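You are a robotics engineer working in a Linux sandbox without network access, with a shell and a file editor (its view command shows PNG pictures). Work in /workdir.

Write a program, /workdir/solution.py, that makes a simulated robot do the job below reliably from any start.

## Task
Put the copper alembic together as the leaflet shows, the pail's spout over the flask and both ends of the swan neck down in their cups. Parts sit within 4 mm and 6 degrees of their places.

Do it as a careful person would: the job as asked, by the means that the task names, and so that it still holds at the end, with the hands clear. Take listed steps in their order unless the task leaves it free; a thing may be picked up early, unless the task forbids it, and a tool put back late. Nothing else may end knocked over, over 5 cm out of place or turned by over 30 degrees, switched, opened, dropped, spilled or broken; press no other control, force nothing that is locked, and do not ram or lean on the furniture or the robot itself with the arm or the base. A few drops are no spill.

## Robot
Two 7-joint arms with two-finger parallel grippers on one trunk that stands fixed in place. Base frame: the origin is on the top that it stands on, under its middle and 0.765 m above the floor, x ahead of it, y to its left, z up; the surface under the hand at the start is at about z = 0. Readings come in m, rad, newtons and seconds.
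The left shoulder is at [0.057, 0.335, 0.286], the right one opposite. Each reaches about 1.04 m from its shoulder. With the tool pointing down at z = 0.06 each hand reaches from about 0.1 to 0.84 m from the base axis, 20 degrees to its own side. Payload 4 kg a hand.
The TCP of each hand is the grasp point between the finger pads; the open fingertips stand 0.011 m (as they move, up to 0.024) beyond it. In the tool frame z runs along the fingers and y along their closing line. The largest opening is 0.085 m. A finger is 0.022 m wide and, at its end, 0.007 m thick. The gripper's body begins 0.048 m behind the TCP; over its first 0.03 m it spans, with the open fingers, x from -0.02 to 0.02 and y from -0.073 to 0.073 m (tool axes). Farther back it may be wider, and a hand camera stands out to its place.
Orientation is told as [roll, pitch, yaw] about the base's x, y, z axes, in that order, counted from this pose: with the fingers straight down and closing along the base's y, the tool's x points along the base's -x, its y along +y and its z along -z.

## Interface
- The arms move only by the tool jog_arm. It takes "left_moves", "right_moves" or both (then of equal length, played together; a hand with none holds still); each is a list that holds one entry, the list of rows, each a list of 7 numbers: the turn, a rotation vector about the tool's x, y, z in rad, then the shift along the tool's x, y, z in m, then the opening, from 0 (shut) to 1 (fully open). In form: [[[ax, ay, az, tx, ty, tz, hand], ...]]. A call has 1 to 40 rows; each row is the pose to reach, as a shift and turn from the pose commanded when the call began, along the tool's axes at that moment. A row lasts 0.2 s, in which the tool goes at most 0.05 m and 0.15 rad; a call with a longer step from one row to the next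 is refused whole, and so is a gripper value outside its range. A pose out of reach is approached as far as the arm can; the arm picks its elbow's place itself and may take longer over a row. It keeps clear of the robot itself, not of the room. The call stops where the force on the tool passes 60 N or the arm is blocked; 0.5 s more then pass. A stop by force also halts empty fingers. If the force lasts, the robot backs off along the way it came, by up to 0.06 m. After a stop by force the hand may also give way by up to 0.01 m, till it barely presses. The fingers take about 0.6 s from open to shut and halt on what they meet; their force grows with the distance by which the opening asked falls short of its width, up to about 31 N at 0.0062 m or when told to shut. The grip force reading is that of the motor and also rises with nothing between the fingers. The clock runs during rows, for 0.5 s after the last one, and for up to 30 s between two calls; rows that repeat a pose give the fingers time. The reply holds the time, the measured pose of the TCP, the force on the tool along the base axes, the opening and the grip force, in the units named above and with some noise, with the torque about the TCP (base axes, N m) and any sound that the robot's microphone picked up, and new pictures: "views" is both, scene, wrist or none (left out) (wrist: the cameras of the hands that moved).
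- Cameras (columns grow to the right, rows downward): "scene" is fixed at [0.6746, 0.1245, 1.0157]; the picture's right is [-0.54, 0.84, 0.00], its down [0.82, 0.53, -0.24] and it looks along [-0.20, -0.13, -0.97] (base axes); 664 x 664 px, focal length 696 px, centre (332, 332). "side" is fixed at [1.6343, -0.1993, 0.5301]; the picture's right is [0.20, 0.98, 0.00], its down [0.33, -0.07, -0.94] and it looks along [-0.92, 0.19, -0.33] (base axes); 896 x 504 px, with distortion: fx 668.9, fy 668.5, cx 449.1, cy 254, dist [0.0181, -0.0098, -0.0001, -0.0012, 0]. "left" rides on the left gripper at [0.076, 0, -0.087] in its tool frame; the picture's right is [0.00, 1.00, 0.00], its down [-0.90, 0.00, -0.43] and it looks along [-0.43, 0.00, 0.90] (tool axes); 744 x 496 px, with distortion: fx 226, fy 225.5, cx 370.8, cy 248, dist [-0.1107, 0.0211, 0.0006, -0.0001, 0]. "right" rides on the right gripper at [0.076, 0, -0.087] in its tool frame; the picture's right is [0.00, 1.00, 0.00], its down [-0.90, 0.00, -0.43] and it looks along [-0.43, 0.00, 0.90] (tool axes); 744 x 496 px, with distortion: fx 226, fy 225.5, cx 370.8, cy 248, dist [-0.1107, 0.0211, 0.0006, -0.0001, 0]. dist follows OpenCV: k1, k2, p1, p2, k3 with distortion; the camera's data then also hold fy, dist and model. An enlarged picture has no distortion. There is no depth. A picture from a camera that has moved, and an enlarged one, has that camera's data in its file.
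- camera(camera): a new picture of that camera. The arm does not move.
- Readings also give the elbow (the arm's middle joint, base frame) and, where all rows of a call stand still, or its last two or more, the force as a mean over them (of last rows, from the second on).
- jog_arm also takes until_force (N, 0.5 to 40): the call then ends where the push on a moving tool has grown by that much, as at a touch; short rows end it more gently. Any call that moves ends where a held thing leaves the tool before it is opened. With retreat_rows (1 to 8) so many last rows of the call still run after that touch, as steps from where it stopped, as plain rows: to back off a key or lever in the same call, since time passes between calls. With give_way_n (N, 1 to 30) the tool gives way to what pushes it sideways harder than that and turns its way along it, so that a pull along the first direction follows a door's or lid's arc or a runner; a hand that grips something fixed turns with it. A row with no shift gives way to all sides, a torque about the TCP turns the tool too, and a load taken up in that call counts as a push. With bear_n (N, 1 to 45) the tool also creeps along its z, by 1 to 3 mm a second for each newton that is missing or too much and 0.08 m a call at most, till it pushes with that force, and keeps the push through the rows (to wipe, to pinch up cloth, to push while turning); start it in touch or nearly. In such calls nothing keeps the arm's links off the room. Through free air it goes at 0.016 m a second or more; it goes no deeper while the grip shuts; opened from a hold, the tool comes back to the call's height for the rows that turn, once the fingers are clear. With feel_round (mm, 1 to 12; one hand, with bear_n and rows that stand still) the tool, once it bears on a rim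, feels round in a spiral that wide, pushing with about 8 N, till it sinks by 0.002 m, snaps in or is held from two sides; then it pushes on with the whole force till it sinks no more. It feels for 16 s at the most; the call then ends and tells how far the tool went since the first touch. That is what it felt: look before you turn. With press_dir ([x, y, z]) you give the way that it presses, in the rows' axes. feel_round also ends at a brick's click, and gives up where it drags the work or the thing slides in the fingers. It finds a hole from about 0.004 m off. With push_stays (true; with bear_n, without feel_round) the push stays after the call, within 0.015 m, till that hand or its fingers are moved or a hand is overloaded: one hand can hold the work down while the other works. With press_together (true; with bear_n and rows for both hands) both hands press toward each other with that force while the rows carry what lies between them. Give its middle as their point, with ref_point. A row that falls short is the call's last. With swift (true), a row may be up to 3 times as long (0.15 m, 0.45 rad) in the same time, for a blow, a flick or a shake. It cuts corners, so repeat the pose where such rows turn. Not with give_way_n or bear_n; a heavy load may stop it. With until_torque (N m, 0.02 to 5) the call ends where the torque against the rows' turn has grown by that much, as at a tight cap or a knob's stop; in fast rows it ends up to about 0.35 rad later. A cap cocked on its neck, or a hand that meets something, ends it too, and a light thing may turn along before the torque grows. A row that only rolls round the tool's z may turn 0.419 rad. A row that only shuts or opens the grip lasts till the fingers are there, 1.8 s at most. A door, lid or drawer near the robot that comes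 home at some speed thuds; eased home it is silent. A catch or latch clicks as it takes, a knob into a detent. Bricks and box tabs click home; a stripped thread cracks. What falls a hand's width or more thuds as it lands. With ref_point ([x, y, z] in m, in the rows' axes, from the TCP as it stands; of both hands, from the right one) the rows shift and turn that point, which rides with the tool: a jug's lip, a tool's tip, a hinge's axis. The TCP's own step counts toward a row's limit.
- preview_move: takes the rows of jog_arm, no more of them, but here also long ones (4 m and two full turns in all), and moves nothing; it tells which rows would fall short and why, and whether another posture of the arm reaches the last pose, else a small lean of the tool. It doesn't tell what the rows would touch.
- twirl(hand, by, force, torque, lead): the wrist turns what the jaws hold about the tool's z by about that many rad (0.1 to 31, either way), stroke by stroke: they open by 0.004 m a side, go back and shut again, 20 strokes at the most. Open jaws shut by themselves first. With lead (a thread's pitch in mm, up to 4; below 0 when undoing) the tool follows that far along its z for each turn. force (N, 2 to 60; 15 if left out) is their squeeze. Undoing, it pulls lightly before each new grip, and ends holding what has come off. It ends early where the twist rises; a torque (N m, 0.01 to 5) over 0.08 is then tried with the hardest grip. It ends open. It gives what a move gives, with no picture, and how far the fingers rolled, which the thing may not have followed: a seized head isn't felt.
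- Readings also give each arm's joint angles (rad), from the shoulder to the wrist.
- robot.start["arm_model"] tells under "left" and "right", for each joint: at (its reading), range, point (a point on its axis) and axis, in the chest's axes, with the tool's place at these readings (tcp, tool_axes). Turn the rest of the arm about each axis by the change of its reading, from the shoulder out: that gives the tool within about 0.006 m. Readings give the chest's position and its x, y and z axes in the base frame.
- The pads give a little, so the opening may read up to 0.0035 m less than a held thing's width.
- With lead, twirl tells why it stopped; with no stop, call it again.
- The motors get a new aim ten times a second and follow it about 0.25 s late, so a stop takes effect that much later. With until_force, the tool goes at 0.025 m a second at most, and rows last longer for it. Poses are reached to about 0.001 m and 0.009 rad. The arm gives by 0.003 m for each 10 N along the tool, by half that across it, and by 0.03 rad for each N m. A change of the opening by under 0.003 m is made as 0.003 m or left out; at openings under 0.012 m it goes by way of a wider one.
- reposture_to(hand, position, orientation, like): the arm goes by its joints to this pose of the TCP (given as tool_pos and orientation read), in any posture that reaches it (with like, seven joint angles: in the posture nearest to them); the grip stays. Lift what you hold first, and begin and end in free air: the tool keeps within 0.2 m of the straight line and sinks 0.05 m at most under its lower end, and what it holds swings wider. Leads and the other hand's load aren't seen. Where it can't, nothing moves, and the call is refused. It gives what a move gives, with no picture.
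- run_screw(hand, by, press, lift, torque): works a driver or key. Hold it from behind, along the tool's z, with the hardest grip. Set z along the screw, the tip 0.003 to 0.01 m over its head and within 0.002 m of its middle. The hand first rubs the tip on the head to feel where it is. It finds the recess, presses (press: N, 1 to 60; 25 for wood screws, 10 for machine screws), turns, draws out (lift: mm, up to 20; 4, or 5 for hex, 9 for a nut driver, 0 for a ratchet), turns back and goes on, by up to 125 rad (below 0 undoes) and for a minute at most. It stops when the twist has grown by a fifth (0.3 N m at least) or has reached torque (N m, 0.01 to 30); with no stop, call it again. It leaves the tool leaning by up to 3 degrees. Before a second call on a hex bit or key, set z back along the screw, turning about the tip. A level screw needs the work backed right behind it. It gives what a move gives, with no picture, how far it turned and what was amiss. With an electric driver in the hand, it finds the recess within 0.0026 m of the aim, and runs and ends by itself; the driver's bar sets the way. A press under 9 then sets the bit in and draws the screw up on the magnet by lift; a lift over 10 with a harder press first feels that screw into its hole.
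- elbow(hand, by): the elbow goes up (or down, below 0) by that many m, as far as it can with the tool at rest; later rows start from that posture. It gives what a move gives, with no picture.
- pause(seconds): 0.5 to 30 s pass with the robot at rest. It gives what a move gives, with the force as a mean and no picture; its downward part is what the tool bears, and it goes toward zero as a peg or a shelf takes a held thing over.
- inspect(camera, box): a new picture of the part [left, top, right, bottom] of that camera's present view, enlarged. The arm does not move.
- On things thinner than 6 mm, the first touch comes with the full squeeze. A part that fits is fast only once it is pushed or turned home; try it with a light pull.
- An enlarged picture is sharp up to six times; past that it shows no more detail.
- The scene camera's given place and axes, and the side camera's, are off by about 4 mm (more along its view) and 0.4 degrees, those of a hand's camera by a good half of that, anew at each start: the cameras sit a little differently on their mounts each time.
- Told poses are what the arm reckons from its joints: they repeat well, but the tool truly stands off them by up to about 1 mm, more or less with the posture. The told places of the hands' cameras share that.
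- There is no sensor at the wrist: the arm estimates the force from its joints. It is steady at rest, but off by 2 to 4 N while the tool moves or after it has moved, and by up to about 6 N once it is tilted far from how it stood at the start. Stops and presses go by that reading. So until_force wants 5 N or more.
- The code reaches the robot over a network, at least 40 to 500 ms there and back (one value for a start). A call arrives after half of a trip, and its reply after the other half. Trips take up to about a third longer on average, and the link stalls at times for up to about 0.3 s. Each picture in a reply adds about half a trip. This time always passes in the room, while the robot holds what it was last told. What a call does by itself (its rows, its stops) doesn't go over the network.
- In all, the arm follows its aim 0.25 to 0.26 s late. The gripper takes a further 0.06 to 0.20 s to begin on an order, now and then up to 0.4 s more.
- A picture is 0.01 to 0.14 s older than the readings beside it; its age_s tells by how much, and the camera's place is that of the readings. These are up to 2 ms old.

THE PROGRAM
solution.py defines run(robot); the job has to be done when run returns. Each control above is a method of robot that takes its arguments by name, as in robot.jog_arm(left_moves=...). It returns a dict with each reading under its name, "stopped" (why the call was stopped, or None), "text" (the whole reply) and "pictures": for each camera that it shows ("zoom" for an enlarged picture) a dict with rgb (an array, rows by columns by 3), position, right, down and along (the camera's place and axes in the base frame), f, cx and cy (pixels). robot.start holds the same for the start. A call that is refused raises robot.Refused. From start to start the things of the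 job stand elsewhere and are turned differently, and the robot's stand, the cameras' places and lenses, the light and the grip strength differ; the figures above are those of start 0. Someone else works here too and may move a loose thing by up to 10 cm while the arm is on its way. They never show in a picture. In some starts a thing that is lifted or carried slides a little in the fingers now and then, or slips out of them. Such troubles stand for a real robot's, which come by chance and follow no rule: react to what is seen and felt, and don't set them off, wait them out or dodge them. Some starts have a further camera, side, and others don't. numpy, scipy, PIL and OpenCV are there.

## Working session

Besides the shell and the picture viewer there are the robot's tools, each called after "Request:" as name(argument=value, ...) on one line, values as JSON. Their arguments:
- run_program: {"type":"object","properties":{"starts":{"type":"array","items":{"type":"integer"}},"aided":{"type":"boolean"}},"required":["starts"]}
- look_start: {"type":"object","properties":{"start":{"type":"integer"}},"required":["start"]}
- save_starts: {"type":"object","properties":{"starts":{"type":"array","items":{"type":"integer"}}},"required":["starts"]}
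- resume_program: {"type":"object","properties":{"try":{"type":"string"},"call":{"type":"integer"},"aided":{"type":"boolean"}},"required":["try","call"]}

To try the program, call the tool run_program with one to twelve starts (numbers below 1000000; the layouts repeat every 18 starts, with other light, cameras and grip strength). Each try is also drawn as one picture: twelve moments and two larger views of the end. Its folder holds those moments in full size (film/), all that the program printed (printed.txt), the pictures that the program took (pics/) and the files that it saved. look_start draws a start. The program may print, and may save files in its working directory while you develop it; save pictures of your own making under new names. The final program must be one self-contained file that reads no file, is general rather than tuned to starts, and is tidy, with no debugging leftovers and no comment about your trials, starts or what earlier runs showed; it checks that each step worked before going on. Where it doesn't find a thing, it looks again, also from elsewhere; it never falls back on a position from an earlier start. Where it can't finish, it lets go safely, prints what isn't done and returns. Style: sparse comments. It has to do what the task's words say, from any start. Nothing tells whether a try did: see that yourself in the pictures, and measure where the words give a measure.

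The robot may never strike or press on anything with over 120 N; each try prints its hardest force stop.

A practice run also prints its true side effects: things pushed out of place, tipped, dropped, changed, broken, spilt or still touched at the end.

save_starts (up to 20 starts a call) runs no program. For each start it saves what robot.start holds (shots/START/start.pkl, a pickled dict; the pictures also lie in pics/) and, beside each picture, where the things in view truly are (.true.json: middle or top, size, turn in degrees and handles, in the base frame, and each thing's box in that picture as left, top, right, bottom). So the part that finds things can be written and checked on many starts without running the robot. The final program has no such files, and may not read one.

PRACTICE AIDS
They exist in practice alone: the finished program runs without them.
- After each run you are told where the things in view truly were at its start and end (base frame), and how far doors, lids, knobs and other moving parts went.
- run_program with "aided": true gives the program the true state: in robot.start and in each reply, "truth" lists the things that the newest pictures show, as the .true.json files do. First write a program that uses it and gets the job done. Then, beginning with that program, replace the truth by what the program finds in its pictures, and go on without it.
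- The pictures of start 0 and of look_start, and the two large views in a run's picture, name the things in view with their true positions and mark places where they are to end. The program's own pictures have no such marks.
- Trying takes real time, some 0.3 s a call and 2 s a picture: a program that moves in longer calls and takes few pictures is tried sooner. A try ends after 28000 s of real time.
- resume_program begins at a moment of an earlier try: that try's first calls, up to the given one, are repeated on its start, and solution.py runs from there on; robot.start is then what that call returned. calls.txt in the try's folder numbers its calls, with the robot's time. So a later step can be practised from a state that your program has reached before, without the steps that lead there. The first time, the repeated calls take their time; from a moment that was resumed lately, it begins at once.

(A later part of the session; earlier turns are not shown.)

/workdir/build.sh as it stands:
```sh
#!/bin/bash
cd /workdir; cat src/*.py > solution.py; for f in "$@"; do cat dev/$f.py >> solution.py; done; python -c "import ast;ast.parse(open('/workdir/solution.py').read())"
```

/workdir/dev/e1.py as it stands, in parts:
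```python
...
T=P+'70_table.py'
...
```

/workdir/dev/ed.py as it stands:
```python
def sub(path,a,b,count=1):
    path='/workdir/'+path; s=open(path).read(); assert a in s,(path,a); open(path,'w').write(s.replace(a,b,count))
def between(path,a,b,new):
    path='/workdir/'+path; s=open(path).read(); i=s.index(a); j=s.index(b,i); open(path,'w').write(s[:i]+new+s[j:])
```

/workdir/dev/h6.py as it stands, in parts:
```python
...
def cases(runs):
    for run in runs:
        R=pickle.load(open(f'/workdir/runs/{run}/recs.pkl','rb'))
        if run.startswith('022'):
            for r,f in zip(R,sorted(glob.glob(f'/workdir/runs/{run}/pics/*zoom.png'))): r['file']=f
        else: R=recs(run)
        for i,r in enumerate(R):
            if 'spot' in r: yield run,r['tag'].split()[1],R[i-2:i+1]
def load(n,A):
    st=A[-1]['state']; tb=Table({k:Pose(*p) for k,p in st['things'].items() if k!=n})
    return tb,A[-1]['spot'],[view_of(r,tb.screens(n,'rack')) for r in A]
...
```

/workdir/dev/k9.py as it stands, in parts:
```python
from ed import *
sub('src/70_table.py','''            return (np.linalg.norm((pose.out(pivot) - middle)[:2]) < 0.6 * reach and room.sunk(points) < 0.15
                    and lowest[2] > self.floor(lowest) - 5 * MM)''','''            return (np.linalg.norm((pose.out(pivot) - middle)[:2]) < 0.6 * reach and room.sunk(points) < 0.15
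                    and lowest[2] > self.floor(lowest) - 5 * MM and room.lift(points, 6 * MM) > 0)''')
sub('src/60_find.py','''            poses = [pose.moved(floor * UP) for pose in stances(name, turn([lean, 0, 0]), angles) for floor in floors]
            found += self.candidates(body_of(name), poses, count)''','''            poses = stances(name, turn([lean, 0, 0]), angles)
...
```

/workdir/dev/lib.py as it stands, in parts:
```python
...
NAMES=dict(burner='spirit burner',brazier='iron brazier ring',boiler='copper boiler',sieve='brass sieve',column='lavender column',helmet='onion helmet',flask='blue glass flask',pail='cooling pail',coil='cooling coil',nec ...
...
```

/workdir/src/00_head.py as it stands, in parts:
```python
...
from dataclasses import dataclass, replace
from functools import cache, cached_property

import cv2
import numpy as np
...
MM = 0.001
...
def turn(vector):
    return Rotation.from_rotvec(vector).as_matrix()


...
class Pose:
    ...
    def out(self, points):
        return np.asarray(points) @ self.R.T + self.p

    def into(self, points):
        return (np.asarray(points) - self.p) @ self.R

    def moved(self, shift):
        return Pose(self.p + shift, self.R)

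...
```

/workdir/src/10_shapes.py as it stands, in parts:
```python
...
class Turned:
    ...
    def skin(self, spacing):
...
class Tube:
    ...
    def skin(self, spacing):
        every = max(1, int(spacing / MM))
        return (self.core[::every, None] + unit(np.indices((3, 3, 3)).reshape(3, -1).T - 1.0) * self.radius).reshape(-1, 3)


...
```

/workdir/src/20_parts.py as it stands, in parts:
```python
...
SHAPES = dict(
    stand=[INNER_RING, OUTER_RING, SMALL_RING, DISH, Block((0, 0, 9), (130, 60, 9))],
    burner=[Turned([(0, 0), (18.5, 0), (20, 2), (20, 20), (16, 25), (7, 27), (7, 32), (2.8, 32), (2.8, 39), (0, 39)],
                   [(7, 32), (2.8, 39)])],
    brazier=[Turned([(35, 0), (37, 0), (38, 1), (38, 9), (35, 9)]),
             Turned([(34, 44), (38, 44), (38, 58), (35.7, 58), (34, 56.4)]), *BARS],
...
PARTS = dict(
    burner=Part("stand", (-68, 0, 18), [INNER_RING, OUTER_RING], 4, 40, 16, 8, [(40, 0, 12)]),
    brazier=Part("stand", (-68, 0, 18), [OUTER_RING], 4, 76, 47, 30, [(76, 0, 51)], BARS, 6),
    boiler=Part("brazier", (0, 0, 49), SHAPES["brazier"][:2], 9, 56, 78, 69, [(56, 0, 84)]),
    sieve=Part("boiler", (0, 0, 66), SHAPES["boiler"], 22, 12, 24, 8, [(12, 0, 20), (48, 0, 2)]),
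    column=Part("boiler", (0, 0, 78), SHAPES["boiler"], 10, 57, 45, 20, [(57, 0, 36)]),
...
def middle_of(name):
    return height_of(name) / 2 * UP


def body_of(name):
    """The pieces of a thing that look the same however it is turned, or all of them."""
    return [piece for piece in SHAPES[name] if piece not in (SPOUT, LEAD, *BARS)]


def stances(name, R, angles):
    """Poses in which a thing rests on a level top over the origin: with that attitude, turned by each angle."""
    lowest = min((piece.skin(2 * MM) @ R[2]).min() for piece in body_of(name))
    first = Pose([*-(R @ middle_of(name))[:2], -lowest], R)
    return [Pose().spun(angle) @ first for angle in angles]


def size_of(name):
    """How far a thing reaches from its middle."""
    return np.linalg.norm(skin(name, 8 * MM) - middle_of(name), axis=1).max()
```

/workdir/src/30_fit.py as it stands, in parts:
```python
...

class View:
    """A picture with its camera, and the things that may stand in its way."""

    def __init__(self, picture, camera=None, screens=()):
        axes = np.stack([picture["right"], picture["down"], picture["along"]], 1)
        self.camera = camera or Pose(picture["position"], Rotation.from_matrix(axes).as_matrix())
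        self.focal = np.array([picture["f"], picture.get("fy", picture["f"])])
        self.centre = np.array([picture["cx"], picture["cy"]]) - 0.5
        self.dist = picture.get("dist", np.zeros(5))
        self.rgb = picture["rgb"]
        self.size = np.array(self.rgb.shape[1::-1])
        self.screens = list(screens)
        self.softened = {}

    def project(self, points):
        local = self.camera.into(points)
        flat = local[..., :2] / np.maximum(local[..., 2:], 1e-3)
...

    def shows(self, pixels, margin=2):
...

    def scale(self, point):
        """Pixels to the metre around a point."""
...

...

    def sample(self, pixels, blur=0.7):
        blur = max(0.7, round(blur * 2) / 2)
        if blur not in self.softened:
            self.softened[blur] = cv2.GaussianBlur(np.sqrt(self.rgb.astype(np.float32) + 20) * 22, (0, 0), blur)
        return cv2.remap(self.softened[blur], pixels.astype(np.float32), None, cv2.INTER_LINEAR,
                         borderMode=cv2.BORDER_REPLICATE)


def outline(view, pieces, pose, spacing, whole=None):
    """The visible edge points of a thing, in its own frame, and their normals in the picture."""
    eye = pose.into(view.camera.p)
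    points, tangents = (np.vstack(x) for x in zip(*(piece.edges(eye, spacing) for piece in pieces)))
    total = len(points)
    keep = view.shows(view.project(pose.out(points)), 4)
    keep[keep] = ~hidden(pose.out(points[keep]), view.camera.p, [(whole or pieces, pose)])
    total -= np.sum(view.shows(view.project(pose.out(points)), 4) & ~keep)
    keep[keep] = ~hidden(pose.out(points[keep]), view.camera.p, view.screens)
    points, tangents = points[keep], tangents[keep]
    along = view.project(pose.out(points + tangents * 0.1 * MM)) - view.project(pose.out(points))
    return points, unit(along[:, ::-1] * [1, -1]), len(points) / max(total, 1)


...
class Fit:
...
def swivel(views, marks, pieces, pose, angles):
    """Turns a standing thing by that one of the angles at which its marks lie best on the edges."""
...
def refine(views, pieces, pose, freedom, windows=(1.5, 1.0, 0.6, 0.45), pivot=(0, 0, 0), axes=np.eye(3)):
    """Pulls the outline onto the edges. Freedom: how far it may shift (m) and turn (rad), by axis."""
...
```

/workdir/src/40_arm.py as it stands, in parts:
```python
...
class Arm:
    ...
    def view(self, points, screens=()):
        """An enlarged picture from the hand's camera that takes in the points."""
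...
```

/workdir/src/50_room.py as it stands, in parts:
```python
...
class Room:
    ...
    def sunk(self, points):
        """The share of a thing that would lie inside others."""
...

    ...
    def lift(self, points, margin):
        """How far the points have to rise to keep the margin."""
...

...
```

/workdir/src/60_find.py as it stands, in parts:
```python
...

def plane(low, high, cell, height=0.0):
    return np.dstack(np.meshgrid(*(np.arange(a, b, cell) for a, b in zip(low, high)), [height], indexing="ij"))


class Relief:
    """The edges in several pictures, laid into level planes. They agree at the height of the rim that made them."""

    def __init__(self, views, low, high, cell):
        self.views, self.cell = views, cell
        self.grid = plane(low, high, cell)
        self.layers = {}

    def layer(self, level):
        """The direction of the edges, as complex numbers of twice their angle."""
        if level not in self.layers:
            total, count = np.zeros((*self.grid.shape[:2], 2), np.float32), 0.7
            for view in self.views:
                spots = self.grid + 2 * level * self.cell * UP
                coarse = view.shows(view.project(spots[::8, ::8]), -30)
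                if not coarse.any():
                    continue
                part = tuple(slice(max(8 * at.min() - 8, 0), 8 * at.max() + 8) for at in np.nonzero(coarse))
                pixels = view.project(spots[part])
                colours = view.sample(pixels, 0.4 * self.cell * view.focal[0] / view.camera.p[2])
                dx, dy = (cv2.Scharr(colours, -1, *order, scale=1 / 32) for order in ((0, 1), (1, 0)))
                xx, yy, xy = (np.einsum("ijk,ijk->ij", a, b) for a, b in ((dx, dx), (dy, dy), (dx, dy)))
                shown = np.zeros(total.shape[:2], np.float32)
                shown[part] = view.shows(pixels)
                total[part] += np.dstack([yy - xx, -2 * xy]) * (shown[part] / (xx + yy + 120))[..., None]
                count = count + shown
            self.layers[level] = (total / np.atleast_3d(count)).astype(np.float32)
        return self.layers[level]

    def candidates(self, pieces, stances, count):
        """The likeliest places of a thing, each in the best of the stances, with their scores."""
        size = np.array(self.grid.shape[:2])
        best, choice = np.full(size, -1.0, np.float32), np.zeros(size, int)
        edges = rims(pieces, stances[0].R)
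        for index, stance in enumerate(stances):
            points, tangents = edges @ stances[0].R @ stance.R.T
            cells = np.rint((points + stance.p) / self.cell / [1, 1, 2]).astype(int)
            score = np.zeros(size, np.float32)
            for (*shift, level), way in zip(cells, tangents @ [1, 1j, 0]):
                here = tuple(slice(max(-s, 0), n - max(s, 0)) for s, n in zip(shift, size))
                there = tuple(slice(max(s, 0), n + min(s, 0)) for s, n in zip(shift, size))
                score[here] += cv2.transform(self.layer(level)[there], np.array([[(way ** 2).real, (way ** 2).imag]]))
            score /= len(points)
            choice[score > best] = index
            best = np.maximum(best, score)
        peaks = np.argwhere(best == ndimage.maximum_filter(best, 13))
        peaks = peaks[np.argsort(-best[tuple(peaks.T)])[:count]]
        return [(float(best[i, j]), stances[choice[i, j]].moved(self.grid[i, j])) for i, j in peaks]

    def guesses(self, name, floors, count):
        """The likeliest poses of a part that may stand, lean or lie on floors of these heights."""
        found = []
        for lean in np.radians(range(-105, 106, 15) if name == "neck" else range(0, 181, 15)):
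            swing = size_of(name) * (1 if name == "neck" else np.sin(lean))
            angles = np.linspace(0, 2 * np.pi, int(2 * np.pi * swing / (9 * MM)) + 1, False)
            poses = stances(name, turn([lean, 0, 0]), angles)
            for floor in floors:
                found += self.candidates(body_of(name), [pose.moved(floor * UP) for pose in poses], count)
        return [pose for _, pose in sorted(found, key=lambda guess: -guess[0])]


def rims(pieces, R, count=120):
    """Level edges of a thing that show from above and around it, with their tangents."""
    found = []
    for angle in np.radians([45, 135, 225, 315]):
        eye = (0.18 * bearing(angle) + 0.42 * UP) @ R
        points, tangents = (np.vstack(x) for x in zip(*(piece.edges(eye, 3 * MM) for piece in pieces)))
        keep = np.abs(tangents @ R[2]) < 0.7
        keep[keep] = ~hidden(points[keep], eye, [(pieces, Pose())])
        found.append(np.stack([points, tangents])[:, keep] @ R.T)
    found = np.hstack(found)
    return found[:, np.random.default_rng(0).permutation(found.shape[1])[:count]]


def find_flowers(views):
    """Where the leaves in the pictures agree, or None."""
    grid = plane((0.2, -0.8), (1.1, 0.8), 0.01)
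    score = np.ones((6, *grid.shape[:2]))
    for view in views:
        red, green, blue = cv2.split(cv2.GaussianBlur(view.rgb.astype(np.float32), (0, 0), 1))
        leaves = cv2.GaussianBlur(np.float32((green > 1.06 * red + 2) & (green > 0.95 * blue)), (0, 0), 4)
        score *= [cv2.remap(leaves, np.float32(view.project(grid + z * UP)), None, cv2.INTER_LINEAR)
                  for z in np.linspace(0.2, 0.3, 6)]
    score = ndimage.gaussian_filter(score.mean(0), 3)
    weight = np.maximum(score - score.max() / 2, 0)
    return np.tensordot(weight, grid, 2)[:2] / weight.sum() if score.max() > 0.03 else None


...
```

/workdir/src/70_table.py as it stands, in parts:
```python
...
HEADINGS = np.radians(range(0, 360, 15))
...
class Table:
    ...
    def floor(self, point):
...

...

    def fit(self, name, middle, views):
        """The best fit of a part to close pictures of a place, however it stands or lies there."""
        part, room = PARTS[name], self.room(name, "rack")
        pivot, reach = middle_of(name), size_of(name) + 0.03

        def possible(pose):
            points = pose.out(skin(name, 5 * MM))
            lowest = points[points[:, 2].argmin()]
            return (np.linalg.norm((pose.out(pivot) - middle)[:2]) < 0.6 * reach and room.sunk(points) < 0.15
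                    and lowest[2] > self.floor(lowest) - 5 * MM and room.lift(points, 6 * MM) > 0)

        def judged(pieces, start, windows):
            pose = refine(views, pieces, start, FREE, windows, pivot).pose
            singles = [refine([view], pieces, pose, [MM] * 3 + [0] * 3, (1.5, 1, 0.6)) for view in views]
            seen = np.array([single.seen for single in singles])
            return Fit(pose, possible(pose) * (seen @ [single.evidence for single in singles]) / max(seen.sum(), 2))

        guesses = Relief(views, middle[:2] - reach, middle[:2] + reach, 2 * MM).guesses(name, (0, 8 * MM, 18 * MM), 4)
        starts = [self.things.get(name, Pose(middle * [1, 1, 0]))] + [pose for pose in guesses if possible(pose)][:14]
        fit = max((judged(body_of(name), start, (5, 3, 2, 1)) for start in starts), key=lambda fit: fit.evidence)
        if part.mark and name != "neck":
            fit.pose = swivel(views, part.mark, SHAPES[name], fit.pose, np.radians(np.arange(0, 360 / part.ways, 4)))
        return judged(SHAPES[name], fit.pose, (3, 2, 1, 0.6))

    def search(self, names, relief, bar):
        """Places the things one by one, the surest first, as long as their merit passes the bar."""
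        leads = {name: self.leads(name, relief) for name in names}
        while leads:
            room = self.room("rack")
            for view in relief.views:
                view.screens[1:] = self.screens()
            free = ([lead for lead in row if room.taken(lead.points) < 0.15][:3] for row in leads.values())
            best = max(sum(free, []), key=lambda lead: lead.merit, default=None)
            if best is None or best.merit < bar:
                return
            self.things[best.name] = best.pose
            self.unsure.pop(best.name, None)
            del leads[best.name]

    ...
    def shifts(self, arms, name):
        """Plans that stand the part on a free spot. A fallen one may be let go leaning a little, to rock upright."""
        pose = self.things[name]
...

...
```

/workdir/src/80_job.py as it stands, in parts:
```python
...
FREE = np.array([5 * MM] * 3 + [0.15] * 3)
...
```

```bash
cd /workdir && cat > dev/h8.py <<'E'
from h6 import *
SOFT=float(sys.argv[1]); SM=float(sys.argv[2])
def grain(view,blur):
    colours=cv2.GaussianBlur(np.sqrt(view.rgb.astype(np.float32)+20)*22,(0,0),blur/2)
    dx,dy=(cv2.Scharr(colours,-1,*order,scale=blur/32) for order in ((1,0),(0,1)))
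    xx,yy,xy=(np.einsum("ijk,ijk->ij",a,b) for a,b in ((dx,dx),(dy,dy),(dx,dy)))
    return cv2.GaussianBlur(np.dstack([xx-yy,2*xy])/(xx+yy+SOFT)[...,None],(0,0),blur*SM)
def scan(views,name,spot,cell=2.5*MM):
    size=int(size_of(name)/cell)+2; window=np.array([9,33,33])
    corner=np.r_[spot[:2]-(size+16)*cell,0]
    grid=corner+cell*np.moveaxis(np.indices(window+2*size),0,-1)[...,[1,2,0]]
    W=[]
    for v in views:
        g=grain(v,1.2*MM*v.scale(spot))
        vol=np.array([cv2.remap(g,np.float32(v.project(level)),None,cv2.INTER_LINEAR) for level in grid])
        W.append(np.lib.stride_tricks.sliding_window_view(np.moveaxis(vol,-1,0).copy(),window,(1,2,3)))
    found=[]; body=body_of(name)
    for lean in np.radians(range(-105,106,15) if name=='neck' else range(0,181,15)):
        swing=size_of(name)*(1 if name=='neck' else np.sin(lean))
        for st in stances(name,turn([lean,0,0]),np.linspace(0,2*np.pi,int(2*np.pi*swing/(9*MM))+1,False)):
            pose=st.moved(spot*[1,1,0]); score=np.zeros(window); n=1
            for v,w in zip(views,W):
                P,N,_=outline(v,body,pose,5*MM)
                x,y,z=np.rint(st.out(P)/cell+[size,size,0]).astype(int).T
                d=(N@[1,1j])**2
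                score+=np.tensordot(np.float32([d.real,d.imag]),w[:,np.maximum(z,0),x,y],2); n+=len(P)
            z,x,y=np.unravel_index(np.argmax(score),window)
            found.append((score.max()/n,n,pose.moved(cell*np.array([x-16,y-16,z]))))
    return found
only=sys.argv[3].split(','); k=0
for run,n,A in cases(sys.argv[5:]):
    if only!=['all'] and n+run[-2:] not in only: continue
    tb,g,V=load(n,A); T=A[-1]['truth'][NAMES[n]]
    if np.linalg.norm((g-T['centre'])[:2])>0.06: continue
    k+=1
    if sys.argv[4]!='x' and k%2!=int(sys.argv[4]): continue
    t=time.time(); F=scan(V,n,g); t=time.time()-t; out=[]
    for POW in (0,0.5):
        F.sort(key=lambda f:-f[0]*f[1]**POW)
        ok=[i for i,(s,c,p) in enumerate(F) if np.linalg.norm(p.out(middle_of(n))-T['centre'])<(20 if n=='pail' else 7)*MM and abs(min(np.degrees(p.lean),180-np.degrees(p.lean) if n=='neck' else 999)-T['tilt'])<17]
        out.append(str(ok[0]) if ok else '-')
    print(n+run[-2:],'/'.join(out),'%.0fs'%t,end='; ',flush=True)
E
cd dev && export OMP_NUM_THREADS=1; C=all; R="022_start56 023_start61 023_start62 023_start63 023_start64"; (timeout 550 python h8.py 120 0.7 $C 0 $R > /tmp/a.txt 2>&1 & timeout 550 python h8.py 120 0.7 $C 1 $R >/tmp/b.txt 2>&1; wait); cat /tmp/a.txt /tmp/b.txt
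```

```text
burner61 0/0 2s; boiler61 0/0 6s; column61 0/0 4s; flask61 2/0 2s; coil61 0/0 8s; burner62 0/0 2s; boiler62 0/0 6s; column62 0/0 4s; flask62 0/0 2s; coil62 0/0 8s; burner63 0/0 2s; boiler63 0/0 6s; column63 0/0 4s; flask63 0/0 2s; coil63 0/0 9s; burner64 15/0 2s; helmet64 0/0 4s; pail64 0/0 5s; column56 0/0 4s; brazier61 0/0 6s; sieve61 0/0 2s; helmet61 0/0 4s; pail61 0/0 6s; neck61 1/18 15s; brazier62 1/1 5s; sieve62 0/0 1s; helmet62 0/0 4s; pail62 0/0 5s; neck62 2/3 16s; brazier63 0/0 6s; sieve63 7/0 2s; helmet63 0/0 4s; pail63 4/4 6s; neck63 7/12 16s; column64 0/0 4s; flask64 0/0 2s; coil64 4/2 7s; 
```

```bash
cd /workdir && cp -r src dev/src_027 && python - <<'E'
import sys; sys.path.insert(0,'dev')
from ed import *
f='src/60_find.py'
sub(f,'''class Relief:
''','''def grain(colours, blur=1.0):
    """The edges in a picture, as the cosine and sine of twice the angle of their normals; weak ones count less."""
    dx, dy = (cv2.Scharr(colours, -1, *order, scale=blur / 32) for order in ((1, 0), (0, 1)))
    xx, yy, xy = (np.einsum("ijk,ijk->ij", a, b) for a, b in ((dx, dx), (dy, dy), (dx, dy)))
    return np.dstack([xx - yy, 2 * xy]) / (xx + yy + 120)[..., None]


class Relief:
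''')
sub(f,'''        """The direction of the edges, as complex numbers of twice their angle."""
''','')
between(f,'''                dx, dy = (cv2.Scharr(colours, -1, *order, scale=1 / 32)''','''                count = count + shown''','''                shown = np.zeros(total.shape[:2], np.float32)
                shown[part] = view.shows(pixels)
                total[part] += grain(colours) * shown[part][..., None]
''')
sub(f,'np.array([[(way ** 2).real, (way ** 2).imag]])','np.array([[(way ** 2).real, -(way ** 2).imag]])')
between(f,'''
    def guesses(self''','''

def rims(''','')
sub(f,'''def find_flowers(''','''def scan(views, name, spot, cell=2.5 * MM, reach=16):
    """Tries a part in all attitudes at all places near the spot; gives the best place for each, the likeliest first."""
    size, window = int(size_of(name) / cell) + 2, np.array([2 * reach + 1, 2 * reach + 1, 9])
    offsets = cell * (np.moveaxis(np.indices(window + 2 * size), 0, -1) - [reach + size, reach + size, 0])
    spot, spaces, found = spot * [1, 1, 0], [], []
    for view in views:
        blur = 1.2 * MM * view.scale(spot)
        edges = cv2.GaussianBlur(grain(view.softened(blur / 2), blur), (0, 0), 0.7 * blur)
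        space = [cv2.remap(edges, np.float32(view.project(spot + sheet)), None, cv2.INTER_LINEAR) for sheet in offsets]
        spaces.append(np.lib.stride_tricks.sliding_window_view(np.moveaxis(space, -1, 0).copy(), window, (1, 2, 3)))
    for lean in np.radians(range(-105, 106, 15) if name == "neck" else range(0, 181, 15)):
        swing = size_of(name) * (1 if name == "neck" else np.sin(lean))
        angles = np.linspace(0, 2 * np.pi, int(2 * np.pi * swing / (9 * MM)) + 1, False)
        for stance in stances(name, turn([lean, 0, 0]), angles):
            score, count = np.zeros(window), 1
            for view, space in zip(views, spaces):
                points, normals, _ = outline(view, body_of(name), stance.moved(spot), 5 * MM)
                cells = np.maximum(np.rint(stance.out(points) / cell + [size, size, 0]).astype(int), 0)
                doubled = (normals @ [1, 1j]) ** 2
                score += np.tensordot(np.float32([doubled.real, doubled.imag]), space[(slice(None), *cells.T)], 2)
                count += len(points)
            best = np.unravel_index(score.argmax(), window) - np.array([reach, reach, 0])
            found.append((score.max() / count ** 0.75, stance.moved(spot + cell * best)))
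    return [pose for _, pose in sorted(found, key=lambda guess: -guess[0])]


def find_flowers(''')
f='src/30_fit.py'
sub(f,'self.softened = {}','self.blurred = {}')
between(f,'''    def sample(self''','''

def outline''','''    def softened(self, blur):
        blur = max(0.7, round(blur * 2) / 2)
        if blur not in self.blurred:
            self.blurred[blur] = cv2.GaussianBlur(np.sqrt(self.rgb.astype(np.float32) + 20) * 22, (0, 0), blur)
        return self.blurred[blur]

    def sample(self, pixels, blur=0.7):
        return cv2.remap(self.softened(blur), np.float32(pixels), None, cv2.INTER_LINEAR, borderMode=cv2.BORDER_REPLICATE)
''')
f='src/70_table.py'
between(f,'''    def fit(self, name, middle''','''    def search(''','''    def fit(self, name, spot, views):
        """The best fit of a part to close pictures of a place, however it stands or lies there."""
        part, room, pivot = PARTS[name], self.room(name, "rack"), middle_of(name)
        body = np.vstack([piece.skin(5 * MM) for piece in body_of(name)])

        def possible(pose):
            points = pose.out(body)
            lowest = points[points[:, 2].argmin()]
            return (np.linalg.norm((pose.out(pivot) - spot)[:2]) < 0.06 and room.sunk(points) < 0.15
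                    and lowest[2] > self.floor(lowest) - 5 * MM and room.lift(points, 6 * MM) > 0)

        def judged(pieces, start, windows):
            pose = refine(views, pieces, start, FREE, windows, pivot).pose
            singles = [refine([view], pieces, pose, [MM] * 3 + [0] * 3, (1.5, 1, 0.6)) for view in views]
            seen = np.array([single.seen for single in singles])
            return Fit(pose, possible(pose) * (seen @ [single.evidence for single in singles]) / max(seen.sum(), 2))

        starts = [self.things.get(name, Pose(spot * [1, 1, 0])), *islice(filter(possible, scan(views, name, spot)), 16)]
        fit = max((judged(body_of(name), start, (4, 3, 2, 1)) for start in starts), key=lambda fit: fit.evidence)
        if part.mark and name != "neck":
            fit.pose = swivel(views, part.mark, SHAPES[name], fit.pose, np.radians(np.arange(0, 360 / part.ways, 4)))
        return judged(SHAPES[name], fit.pose, (3, 2, 1, 0.6))

''')
sub('src/00_head.py','from functools import cache, cached_property\n','from functools import cache, cached_property\nfrom itertools import islice\n')
E
cd dev && export OMP_NUM_THREADS=1; C=all; R="022_start56 023_start61 023_start62 023_start63 023_start64"; (timeout 570 python h6.py 0 $C $R > /tmp/a.txt 2>&1 & timeout 570 python h6.py 1 $C $R >/tmp/b.txt 2>&1; wait); cat /tmp/a.txt /tmp/b.txt
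```

```text
burner61 e1.55 4s; boiler61 e1.05 13s; column61 e1.28 10s; flask61 e0.91 5s; coil61 e0.70 17s; burner62 e1.32 4s; boiler62 e1.30 11s; BAD column62 e0.89 [ 4. -1.  2.] lean 178/0 9s; flask62 e1.25 5s; coil62 e0.78 16s; burner63 e1.46 4s; boiler63 e1.37 12s; column63 e1.34 9s; flask63 e1.09 5s; coil63 e0.82 16s; burner64 e1.45 4s; helmet64 e1.23 9s; BAD pail64 e0.97 [ 4.  5. -7.] lean 89/90 11s; BAD column56 e0.57 [-10.   8.  13.] lean 115/90 9s; brazier61 e1.08 13s; sieve61 e1.59 4s; helmet61 e1.23 8s; pail61 e1.24 10s; BAD neck61 e0.65 [-4.  4. -4.] lean 89/97 22s; brazier62 e1.03 12s; sieve62 e1.29 4s; helmet62 e1.13 7s; pail62 e1.08 10s; BAD neck62 e0.49 [-42.  -9.  10.] lean 105/89 21s; brazier63 e1.03 13s; sieve63 e1.30 4s; helmet63 e1.11 8s; BAD pail63 e0.83 [-5. -9. -3.] lean 178/9 11s; BAD neck63 e0.61 [ 0. -7. -3.] lean 87/93 21s; column64 e1.45 10s; BAD flask64 e0.62 [-0. -0. -7.] lean 132/0 5s; BAD coil64 e0.75 [-35.  39.  -3.] lean 90/90 15s; 
```

```bash
cd /workdir && cat > dev/h7.py <<'E'
from h6 import *
only=sys.argv[1].split(',')
for run,n,A in cases(sys.argv[2:]):
    if n+run[-2:] not in only: continue
    tb,g,V=load(n,A); T=A[-1]['truth'][NAMES[n]]
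    print(n,run,'spot',np.round(g*1e3),T['centre'],T['tilt'],T['yaw'])
    room=tb.room(n,'rack'); body=np.vstack([piece.skin(5*MM) for piece in body_of(n)])
    def why(p):
        P=p.out(body); lo=P[P[:,2].argmin()]
        return 'sunk %.2f low %.0f lift %.0f'%(room.sunk(P),(lo[2]-tb.floor(lo))*1e3,room.lift(P,6*MM)*1e3)
    G=scan(V,n,g); k=0
    for i,p in enumerate(G):
        m=p.out(middle_of(n)); e=(m-T['centre'])*1e3
        if np.linalg.norm(e)<(22 if n=='pail' else 9) and abs(np.degrees(p.lean)-T['tilt'])<17 and k<3:
            k+=1
            q=refine(V,body_of(n),p,FREE,(4,3,2,1),middle_of(n)); e2=(q.pose.out(middle_of(n))-T['centre'])*1e3
            print('  ',i,np.round(e),'lean %.0f az %.0f'%(np.degrees(p.lean),np.degrees(np.arctan2(p.R[1,2],p.R[0,2]))),why(p),'->e%.2f'%q.evidence,np.round(e2),'lean %.0f'%np.degrees(q.pose.lean),why(q.pose))
E
cd dev; R="022_start56 023_start61 023_start62 023_start63 023_start64"; (python h7.py column62,pail64,column56,neck61,flask64 $R >/tmp/a.txt 2>&1 & python h7.py neck62,pail63,neck63,coil64 $R > /tmp/b.txt 2>&1; wait); cat /tmp/a.txt /tmp/b.txt
```

```text
column 022_start56 spot [ 547. -295.   29.] [0.547, -0.295, 0.029] 90 147.0
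   0 [0. 5. 0.] lean 90 az -126 sunk 0.00 low 0 lift 6 ->e0.49 [ 1.  2. -5.] lean 86 sunk 0.00 low -6 lift 12
   4 [-2.  5.  0.] lean 90 az -114 sunk 0.00 low 0 lift 6 ->e0.38 [-2.  3. -2.] lean 86 sunk 0.00 low -3 lift 9
   12 [-2.  5.  0.] lean 90 az 54 sunk 0.00 low 0 lift 6 ->e0.43 [-2.  3. -2.] lean 93 sunk 0.00 low -3 lift 9
neck 023_start61 spot [333. 200.  20.] [0.334, 0.203, 0.022] 97 -173.0
   0 [-1.  2.  0.] lean 105 az -84 sunk 0.00 low -5 lift 11 ->e0.97 [0. 2. 0.] lean 97 sunk 0.00 low -0 lift 6
   4 [-3.  2. -4.] lean 90 az -84 sunk 0.00 low 2 lift 6 ->e0.64 [-4.  4. -4.] lean 90 sunk 0.00 low -2 lift 9
   8 [-1. -3.  0.] lean 105 az -78 sunk 0.00 low -5 lift 11 ->e0.62 [-1. -4.  1.] lean 106 sunk 0.00 low -6 lift 12
column 023_start62 spot [ 738. -254.   20.] [0.74, -0.249, 0.038] 0 132.0
   0 [ 3. -0. -5.] lean 0 az 0 sunk 0.00 low -6 lift 16 ->e0.85 [ 1.  0. -2.] lean 0 sunk 0.00 low -2 lift 12
   10 [ 3. -8. -3.] lean 15 az 90 sunk 0.01 low -8 lift 14 ->e0.54 [ 4. -6. -5.] lean 11 sunk 0.02 low -8 lift 15
   17 [ 5.  5. -3.] lean 15 az -135 sunk 0.01 low -8 lift 14 ->e0.56 [ 5.  3. -4.] lean 10 sunk 0.01 low -8 lift 14
flask 023_start64 spot [427. 136.  20.] [0.428, 0.133, 0.036] 0 -4.0
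   0 [ 1.  0. -5.] lean 0 az 0 sunk 0.00 low -6 lift 16 ->e1.08 [ 0.  0. -2.] lean 1 sunk 0.00 low -2 lift 13
   1 [ 6.  3. -2.] lean 15 az -150 sunk 0.00 low -5 lift 13 ->e0.61 [ 6.  3. -2.] lean 13 sunk 0.00 low -5 lift 13
   2 [-6. -5. -2.] lean 15 az 30 sunk 0.00 low -5 lift 11 ->e0.51 [-6. -4. -3.] lean 14 sunk 0.00 low -6 lift 12
pail 023_start64 spot [380. 199.  20.] [0.381, 0.199, 0.03] 90 -128.0
   0 [12. 12.  2.] lean 90 az 142 sunk 0.00 low -5 lift 11 ->e1.03 [ 9. 11.  7.] lean 90 sunk 0.00 low -1 lift 7
   1 [ 9. 12.  5.] lean 90 az -38 sunk 0.00 low -3 lift 9 ->e0.90 [ 9. 12.  5.] lean 89 sunk 0.00 low -2 lift 8
   2 [ 9. 10.  9.] lean 105 az -27 sunk 0.00 low -8 lift 14 ->e0.56 [10. 11.  6.] lean 102 sunk 0.01 low -9 lift 15
neck 023_start62 spot [461. 174.  20.] [0.462, 0.173, 0.017] 89 136.0
   0 [-3. -1.  8.] lean 105 az 48 sunk 0.16 low -3 lift 109 ->e0.56 [-2. -1.  5.] lean 103 sunk 0.17 low 3 lift 113
   3 [-1. -1.  4.] lean 75 az 42 sunk 0.16 low -8 lift 89 ->e0.50 [-1. -1.  3.] lean 76 sunk 0.17 low -11 lift 91
   4 [-3. -1.  3.] lean 90 az 48 sunk 0.16 low 5 lift 104 ->e0.69 [-2. -1.  4.] lean 91 sunk 0.16 low 11 lift 103
pail 023_start63 spot [490. 313.  20.] [0.484, 0.311, 0.051] 9 -1.0
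   0 [-19.  -3.  -6.] lean 0 az 0 sunk 0.00 low -1 lift 11 ->e0.79 [-19.  -3.  -5.] lean 2 sunk 0.00 low -0 lift 10
   1 [-19.   7.  -3.] lean 15 az -90 sunk 0.00 low -3 lift 11 ->e0.60 [-19.   4.  -3.] lean 11 sunk 0.00 low -2 lift 11
   5 [-17.   4.  -5.] lean 15 az -118 sunk 0.00 low -5 lift 11 ->e0.47 [-17.   3.  -3.] lean 13 sunk 0.00 low -3 lift 11
neck 023_start63 spot [342. 153.  20.] [0.348, 0.125, 0.02] 93 122.0
   1 [ 2. -7. -2.] lean 90 az 36 sunk 0.00 low 2 lift 14 ->e0.54 [ 1. -7. -3.] lean 87 sunk 0.00 low -2 lift 13
   7 [-1. -5. -2.] lean 90 az 30 sunk 0.00 low 2 lift 14 ->e0.54 [-1. -4. -2.] lean 88 sunk 0.00 low 0 lift 11
   9 [ 2.  3. -0.] lean 105 az 48 sunk 0.03 low -8 lift 19 ->e0.43 [1. 3. 1.] lean 106 sunk 0.02 low -7 lift 18
coil 023_start64 spot [341. 199.  20.] [0.335, 0.199, 0.034] 90 45.0
   0 [ 3. -2. -6.] lean 90 az -46 sunk 0.10 low -5 lift 93 ->e0.85 [ 2. -1. -5.] lean 90 sunk 0.07 low -4 lift 93
   1 [ 3.  3. -4.] lean 90 az -37 sunk 0.05 low -3 lift 74 ->e0.57 [ 4.  3. -4.] lean 88 sunk 0.06 low -5 lift 73
   12 [1. 0. 1.] lean 75 az -44 sunk 0.07 low -8 lift 85 ->e0.49 [ 1. -0. -3.] lean 76 sunk 0.12 low -12 lift 92
```

```bash
cd /workdir && python - <<'E'
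import sys; sys.path.insert(0,'dev')
from ed import *
f='src/70_table.py'
between(f,'''    def fit(self, name, spot''','''    def search(''','''    def fit(self, name, spot, views):
        """The best fit of a part to close pictures of a place, however it stands or lies there."""
        part, room, pivot = PARTS[name], self.room(name, "rack"), middle_of(name)
        body = np.vstack([piece.skin(5 * MM) for piece in body_of(name)])

        def possible(pose, slack):
            points = pose.out(body)
            lowest = points[points[:, 2].argmin()]
            return (np.linalg.norm((pose.out(pivot) - spot)[:2]) < 0.06 and room.sunk(points) < 0.25
                    and lowest[2] > self.floor(lowest) - slack and room.lift(points, 6 * MM) > 0)

        def judged(pieces, start):
            pose = refine(views, pieces, start, FREE, (3, 2, 1.5, 1), pivot).pose
            singles = [refine([view], pieces, pose, [MM] * 3 + [0] * 3, (1.2, 0.6)) for view in views]
            seen = np.array([single.seen for single in singles])
            evidence = seen @ [single.evidence for single in singles] / max(seen.sum(), 2)
            return Fit(pose, evidence * possible(pose, 5 * MM))

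        guesses = islice((pose for pose in scan(views, name, spot) if possible(pose, 9 * MM)), 12)
        fits = [judged(body_of(name), start) for start in (self.things.get(name, Pose(spot * [1, 1, 0])), *guesses)]
        for k, (shift, swing) in enumerate(np.random.default_rng(0).normal(0, [[2.5 * MM], [0.05]], (30, 2, 3))):
            fits.sort(key=lambda fit: -fit.evidence)
            rank = k % 5 if k < 20 else 0
            jolted = fits[rank].pose @ Pose(pivot + shift, turn(swing)) @ Pose(-pivot)
            fits[rank] = max(fits[rank], judged(body_of(name), jolted), key=lambda fit: fit.evidence)
        pose = fits[0].pose
        if part.mark and name != "neck":
            pose = swivel(views, part.mark, SHAPES[name], pose, np.radians(np.arange(0, 360 / part.ways, 4)))
        return judged(SHAPES[name], pose)

''')
E
cd dev && export OMP_NUM_THREADS=1; C=all; R="022_start56 023_start61 023_start62 023_start63 023_start64"; (timeout 570 python h6.py 0 $C $R > /tmp/a.txt 2>&1 & timeout 570 python h6.py 1 $C $R >/tmp/b.txt 2>&1; wait); cat /tmp/a.txt /tmp/b.txt
```

```text
burner61 e1.37 6s; boiler61 e1.06 18s; column61 e1.24 14s; BAD flask61 e0.00 [ 3.  3. -8.] lean 5/23 7s; coil61 e0.71 24s; burner62 e1.34 7s; boiler62 e1.29 20s; column62 e1.31 15s; flask62 e1.26 7s; coil62 e0.77 21s; burner63 e1.48 6s; boiler63 e1.37 19s; column63 e1.34 14s; flask63 e1.00 7s; coil63 e0.82 23s; burner64 e1.46 6s; helmet64 e1.24 12s; pail64 e1.13 13s; column56 e1.35 13s; brazier61 e1.08 17s; sieve61 e1.24 6s; helmet61 e1.18 13s; pail61 e1.15 13s; neck61 e1.07 25s; brazier62 e0.84 18s; sieve62 e1.08 6s; helmet62 e0.97 13s; pail62 e1.04 13s; neck62 e0.96 24s; brazier63 e1.03 18s; sieve63 e1.31 6s; helmet63 e1.08 13s; pail63 e1.33 14s; neck63 e1.03 24s; column64 e1.45 14s; flask64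 e1.19 7s; coil64 e0.85 20s; 
```

```bash
cd /workdir/dev; export OMP_NUM_THREADS=1; python h7.py flask61 023_start61; sed -i 's/pose = refine(views, pieces, start, FREE, (3, 2, 1.5, 1), pivot).pose/pose = refine(views, pieces, start, FREE, (3, 2, 1.2, 0.7), pivot).pose/' ../src/70_table.py; python h6.py x flask61,sieve61,sieve62,brazier62,helmet62 023_start61 023_start62
```

```text
flask 023_start61 spot [392. 271.  20.] [0.39, 0.269, 0.04] 23 -64.0
   0 [-1. -5.  1.] lean 15 az -150 sunk 0.00 low 2 lift 4 ->e0.64 [-0. -3.  0.] lean 19 sunk 0.00 low 1 lift 5
   1 [ 2.  2. -5.] lean 30 az -120 sunk 0.00 low -5 lift 11 ->e0.80 [ 0. -0. -0.] lean 23 sunk 0.00 low -0 lift 6
   9 [ 4. -3.  5.] lean 30 az -150 sunk 0.00 low 5 lift 1 ->e0.54 [ 4. -4.  2.] lean 27 sunk 0.00 low 2 lift 4
sieve61 e1.23 6s; BAD flask61 e0.00 [ 2.  3. -8.] lean 150/23 7s; BAD brazier62 e0.52 [ 4. -3.  1.] lean 164/6 18s; sieve62 e1.09 6s; helmet62 e0.98 13s; 
```

```bash
cd /workdir && python - <<'E'
import sys; sys.path.insert(0,'dev')
from ed import *
f='src/60_find.py'
between(f,'def grain(colours','class Relief','')
between(f,'def scan(views','def find_flowers','''def attitudes(name):
    """A part standing, leaning and lying in all directions."""
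    for lean in np.radians(range(-105, 106, 15) if name == "neck" else range(0, 181, 15)):
        swing = size_of(name) * (1 if name == "neck" else np.sin(lean))
        angles = np.linspace(0, 2 * np.pi, int(2 * np.pi * swing / (9 * MM)) + 1, False)
        yield from stances(name, turn([lean, 0, 0]), angles)


def probe(views, pieces, pose, shifts, blur):
    """The best of many shifts of a thing, by its edges in several enlarged pictures."""
    score, count = np.zeros(len(shifts)), 1
    for view in views:
        points, normals, _ = outline(view, pieces, pose, 4 * MM)
        if len(points):
            x, y, z = np.float32(view.camera.into(pose.out(points)).T[:, None]) + np.float32(shifts @ view.camera.R).T[..., None]
            pixels = (at / z * float(focal) + float(centre) for at, focal, centre in zip((x, y), view.focal, view.centre))
            edges = cv2.remap(view.grain(blur), *pixels, cv2.INTER_NEAREST).reshape(len(shifts), -1)
            score += edges @ np.complex64((normals @ [1, 1j]) ** 2).view(np.float32)
            count += len(points)
    return Fit(pose.moved(shifts[score.argmax()]), score.max() / count ** 0.75)


''')
sub(f,'''def plane(low''','''def disc(radius, step, heights):
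    line = np.arange(-radius, radius + step / 2, step)
    points = np.stack(np.meshgrid(line, line, heights), -1).reshape(-1, 3)
    return points[np.hypot(*points.T[:2]) <= radius]


def plane(low''')
f='src/30_fit.py'
sub(f,'''class View:''','''def grain(colours, blur=1.0):
    """The edges in a picture, as the cosine and sine of twice the angle of their normals; weak ones count less."""
    dx, dy = (cv2.Scharr(colours, -1, *order, scale=blur / 32) for order in ((1, 0), (0, 1)))
    xx, yy, xy = (np.einsum("ijk,ijk->ij", a, b) for a, b in ((dx, dx), (dy, dy), (dx, dy)))
    return np.dstack([xx - yy, 2 * xy]) / (xx + yy + 120)[..., None]


class View:''')
sub(f,'self.blurred = {}','self.blurred, self.grains = {}, {}')
sub(f,'''    def sample(self''','''    def grain(self, blur):
        """Its edges, blurred by that many metres at a hand's length."""
        if blur not in self.grains:
            pixels = blur * self.focal[0] / 0.24
            self.grains[blur] = cv2.GaussianBlur(grain(self.softened(pixels / 2), pixels), (0, 0), 0.7 * pixels)
        return self.grains[blur]

    def sample(self''')
f='src/70_table.py'
between(f,'''        part, room, pivot = PARTS[name], self.room(name, "rack"), middle_of(name)''','''    def search(''','''        part, room, pivot, body = PARTS[name], self.room(name, "rack"), middle_of(name), body_of(name)
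        shell = np.vstack([piece.skin(5 * MM) for piece in body])
        wide, near = disc(40 * MM, 2.5 * MM, np.array([0, 4, 8, 13, 18]) * MM), disc(5.1 * MM, MM, np.arange(-6, 7) * MM)
        swings = 0.08 * disc(1.5, 1, [-1, 0, 1] if name == "neck" else [0])

        def possible(pose, slack):
            points = pose.out(shell)
            lowest = points[points[:, 2].argmin()]
            return (np.linalg.norm((pose.out(pivot) - spot)[:2]) < 0.06 and room.sunk(points) < 0.25
                    and lowest[2] > self.floor(lowest) - slack and room.lift(points, 6 * MM) > 0)

        def ranked(poses, shifts, blur):
            return [fit.pose for fit in sorted((probe(views, body, pose, shifts, blur) for pose in poses), key=lambda fit: -fit.evidence)]

        def judged(pieces, start):
            pose = refine(views, pieces, start, FREE, (2, 1.5, 1, 0.6), pivot).pose
            singles = [refine([view], pieces, pose, [MM] * 3 + [0] * 3, (1.5, 1, 0.6)) for view in views]
            seen = np.array([single.seen for single in singles])
            evidence = seen @ [single.evidence for single in singles] / max(seen.sum(), 2)
            return Fit(pose, evidence * possible(pose, 5 * MM))

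        guesses = ranked((stance.moved(spot * [1, 1, 0]) for stance in attitudes(name)), wide, 1.2 * MM)
        starts = [ranked((guess @ Pose(pivot, turn(swing)) @ Pose(-pivot) for swing in swings), near, 0.6 * MM)[0]
                  for guess in islice((guess for guess in guesses if possible(guess, 9 * MM)), 12)]
        starts.append(self.things.get(name, Pose(spot * [1, 1, 0])))
        pose = max((judged(body, start) for start in starts), key=lambda fit: fit.evidence).pose
        if part.mark and name != "neck":
            pose = swivel(views, part.mark, SHAPES[name], pose, np.radians(np.arange(0, 360 / part.ways, 4)))
        return judged(SHAPES[name], pose)

''')
sub('src/60_find.py','line = np.arange(-radius, radius + step / 2, step)','line = step * np.arange(-int(radius / step), int(radius / step) + 1)')
E
cd dev && export OMP_NUM_THREADS=1; C=all; R="022_start56 023_start61 023_start62 023_start63 023_start64"; (timeout 570 python h6.py 0 $C $R > /tmp/a.txt 2>&1 & timeout 570 python h6.py 1 $C $R >/tmp/b.txt 2>&1; wait); cat /tmp/a.txt /tmp/b.txt
```

```text
burner61 e1.55 7s; boiler61 e1.12 22s; column61 e1.35 16s; flask61 e1.29 8s; coil61 e0.75 30s; burner62 e1.26 6s; boiler62 e1.30 21s; column62 e1.32 14s; flask62 e1.21 7s; coil62 e0.87 31s; burner63 e1.47 7s; boiler63 e1.37 21s; column63 e1.34 15s; flask63 e1.08 8s; coil63 e0.82 31s; burner64 e1.45 7s; helmet64 e1.23 13s; pail64 e1.12 16s; column56 e1.36 17s; brazier61 e1.08 23s; sieve61 e1.59 7s; helmet61 e1.22 13s; pail61 e1.26 16s; neck61 e1.08 42s; brazier62 e1.03 21s; sieve62 e1.23 6s; helmet62 e1.13 13s; pail62 e1.03 17s; neck62 e0.81 44s; brazier63 e1.02 22s; sieve63 e1.31 6s; helmet63 e1.09 13s; pail63 e1.33 17s; neck63 e1.03 41s; column64 e1.45 14s; flask64 e1.21 7s; BAD coil64 e0.50 [ 4. -1.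 -4.] lean 89/90 24s; 
```

```bash
cd /workdir && python - <<'E'
import sys; sys.path.insert(0,'dev')
from ed import *
f='src/70_table.py'
between(f,'''        def ranked(poses''','''        def judged(''','''        def ranked(pieces, poses, shifts, blur=0.6 * MM):
            fits = [probe(views, pieces, pose, shifts, blur) for pose in poses]
            return [fit.pose for fit in sorted(fits, key=lambda fit: -fit.evidence)]

''')
between(f,'''        guesses = ranked(''','''    def search(''','''        guesses = ranked(body, (stance.moved(spot * [1, 1, 0]) for stance in attitudes(name)), wide, 1.2 * MM)
        starts = [ranked(body, (guess @ Pose(pivot, turn(swing)) @ Pose(-pivot) for swing in swings), near)[0]
                  for guess in islice((guess for guess in guesses if possible(guess, 9 * MM)), 10)]
        starts.append(self.things.get(name, Pose(spot * [1, 1, 0])))
        pose = max((judged(body, start) for start in starts), key=lambda fit: fit.evidence).pose
        if name == "coil":   # turning it looks much like shifting it
            pose = ranked(SHAPES[name], map(pose.spun, HEADINGS), near)[0]
        elif part.mark and name != "neck":
            pose = swivel(views, part.mark, SHAPES[name], pose, np.radians(np.arange(0, 360 / part.ways, 4)))
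        return judged(SHAPES[name], pose)

''')
E
cd dev && export OMP_NUM_THREADS=1; C=coil61,coil62,coil63,coil64; R="023_start61 023_start62 023_start63 023_start64"; (timeout 570 python h6.py 0 $C $R > /tmp/a.txt 2>&1 & timeout 570 python h6.py 1 $C $R >/tmp/b.txt 2>&1; wait); cat /tmp/a.txt /tmp/b.txt
```

```text
coil62 e0.86 28s; BAD coil64 e0.90 [ 1.  0. -4.] lean 89/90 25s; coil61 e0.73 31s; coil63 e0.81 28s; 
```

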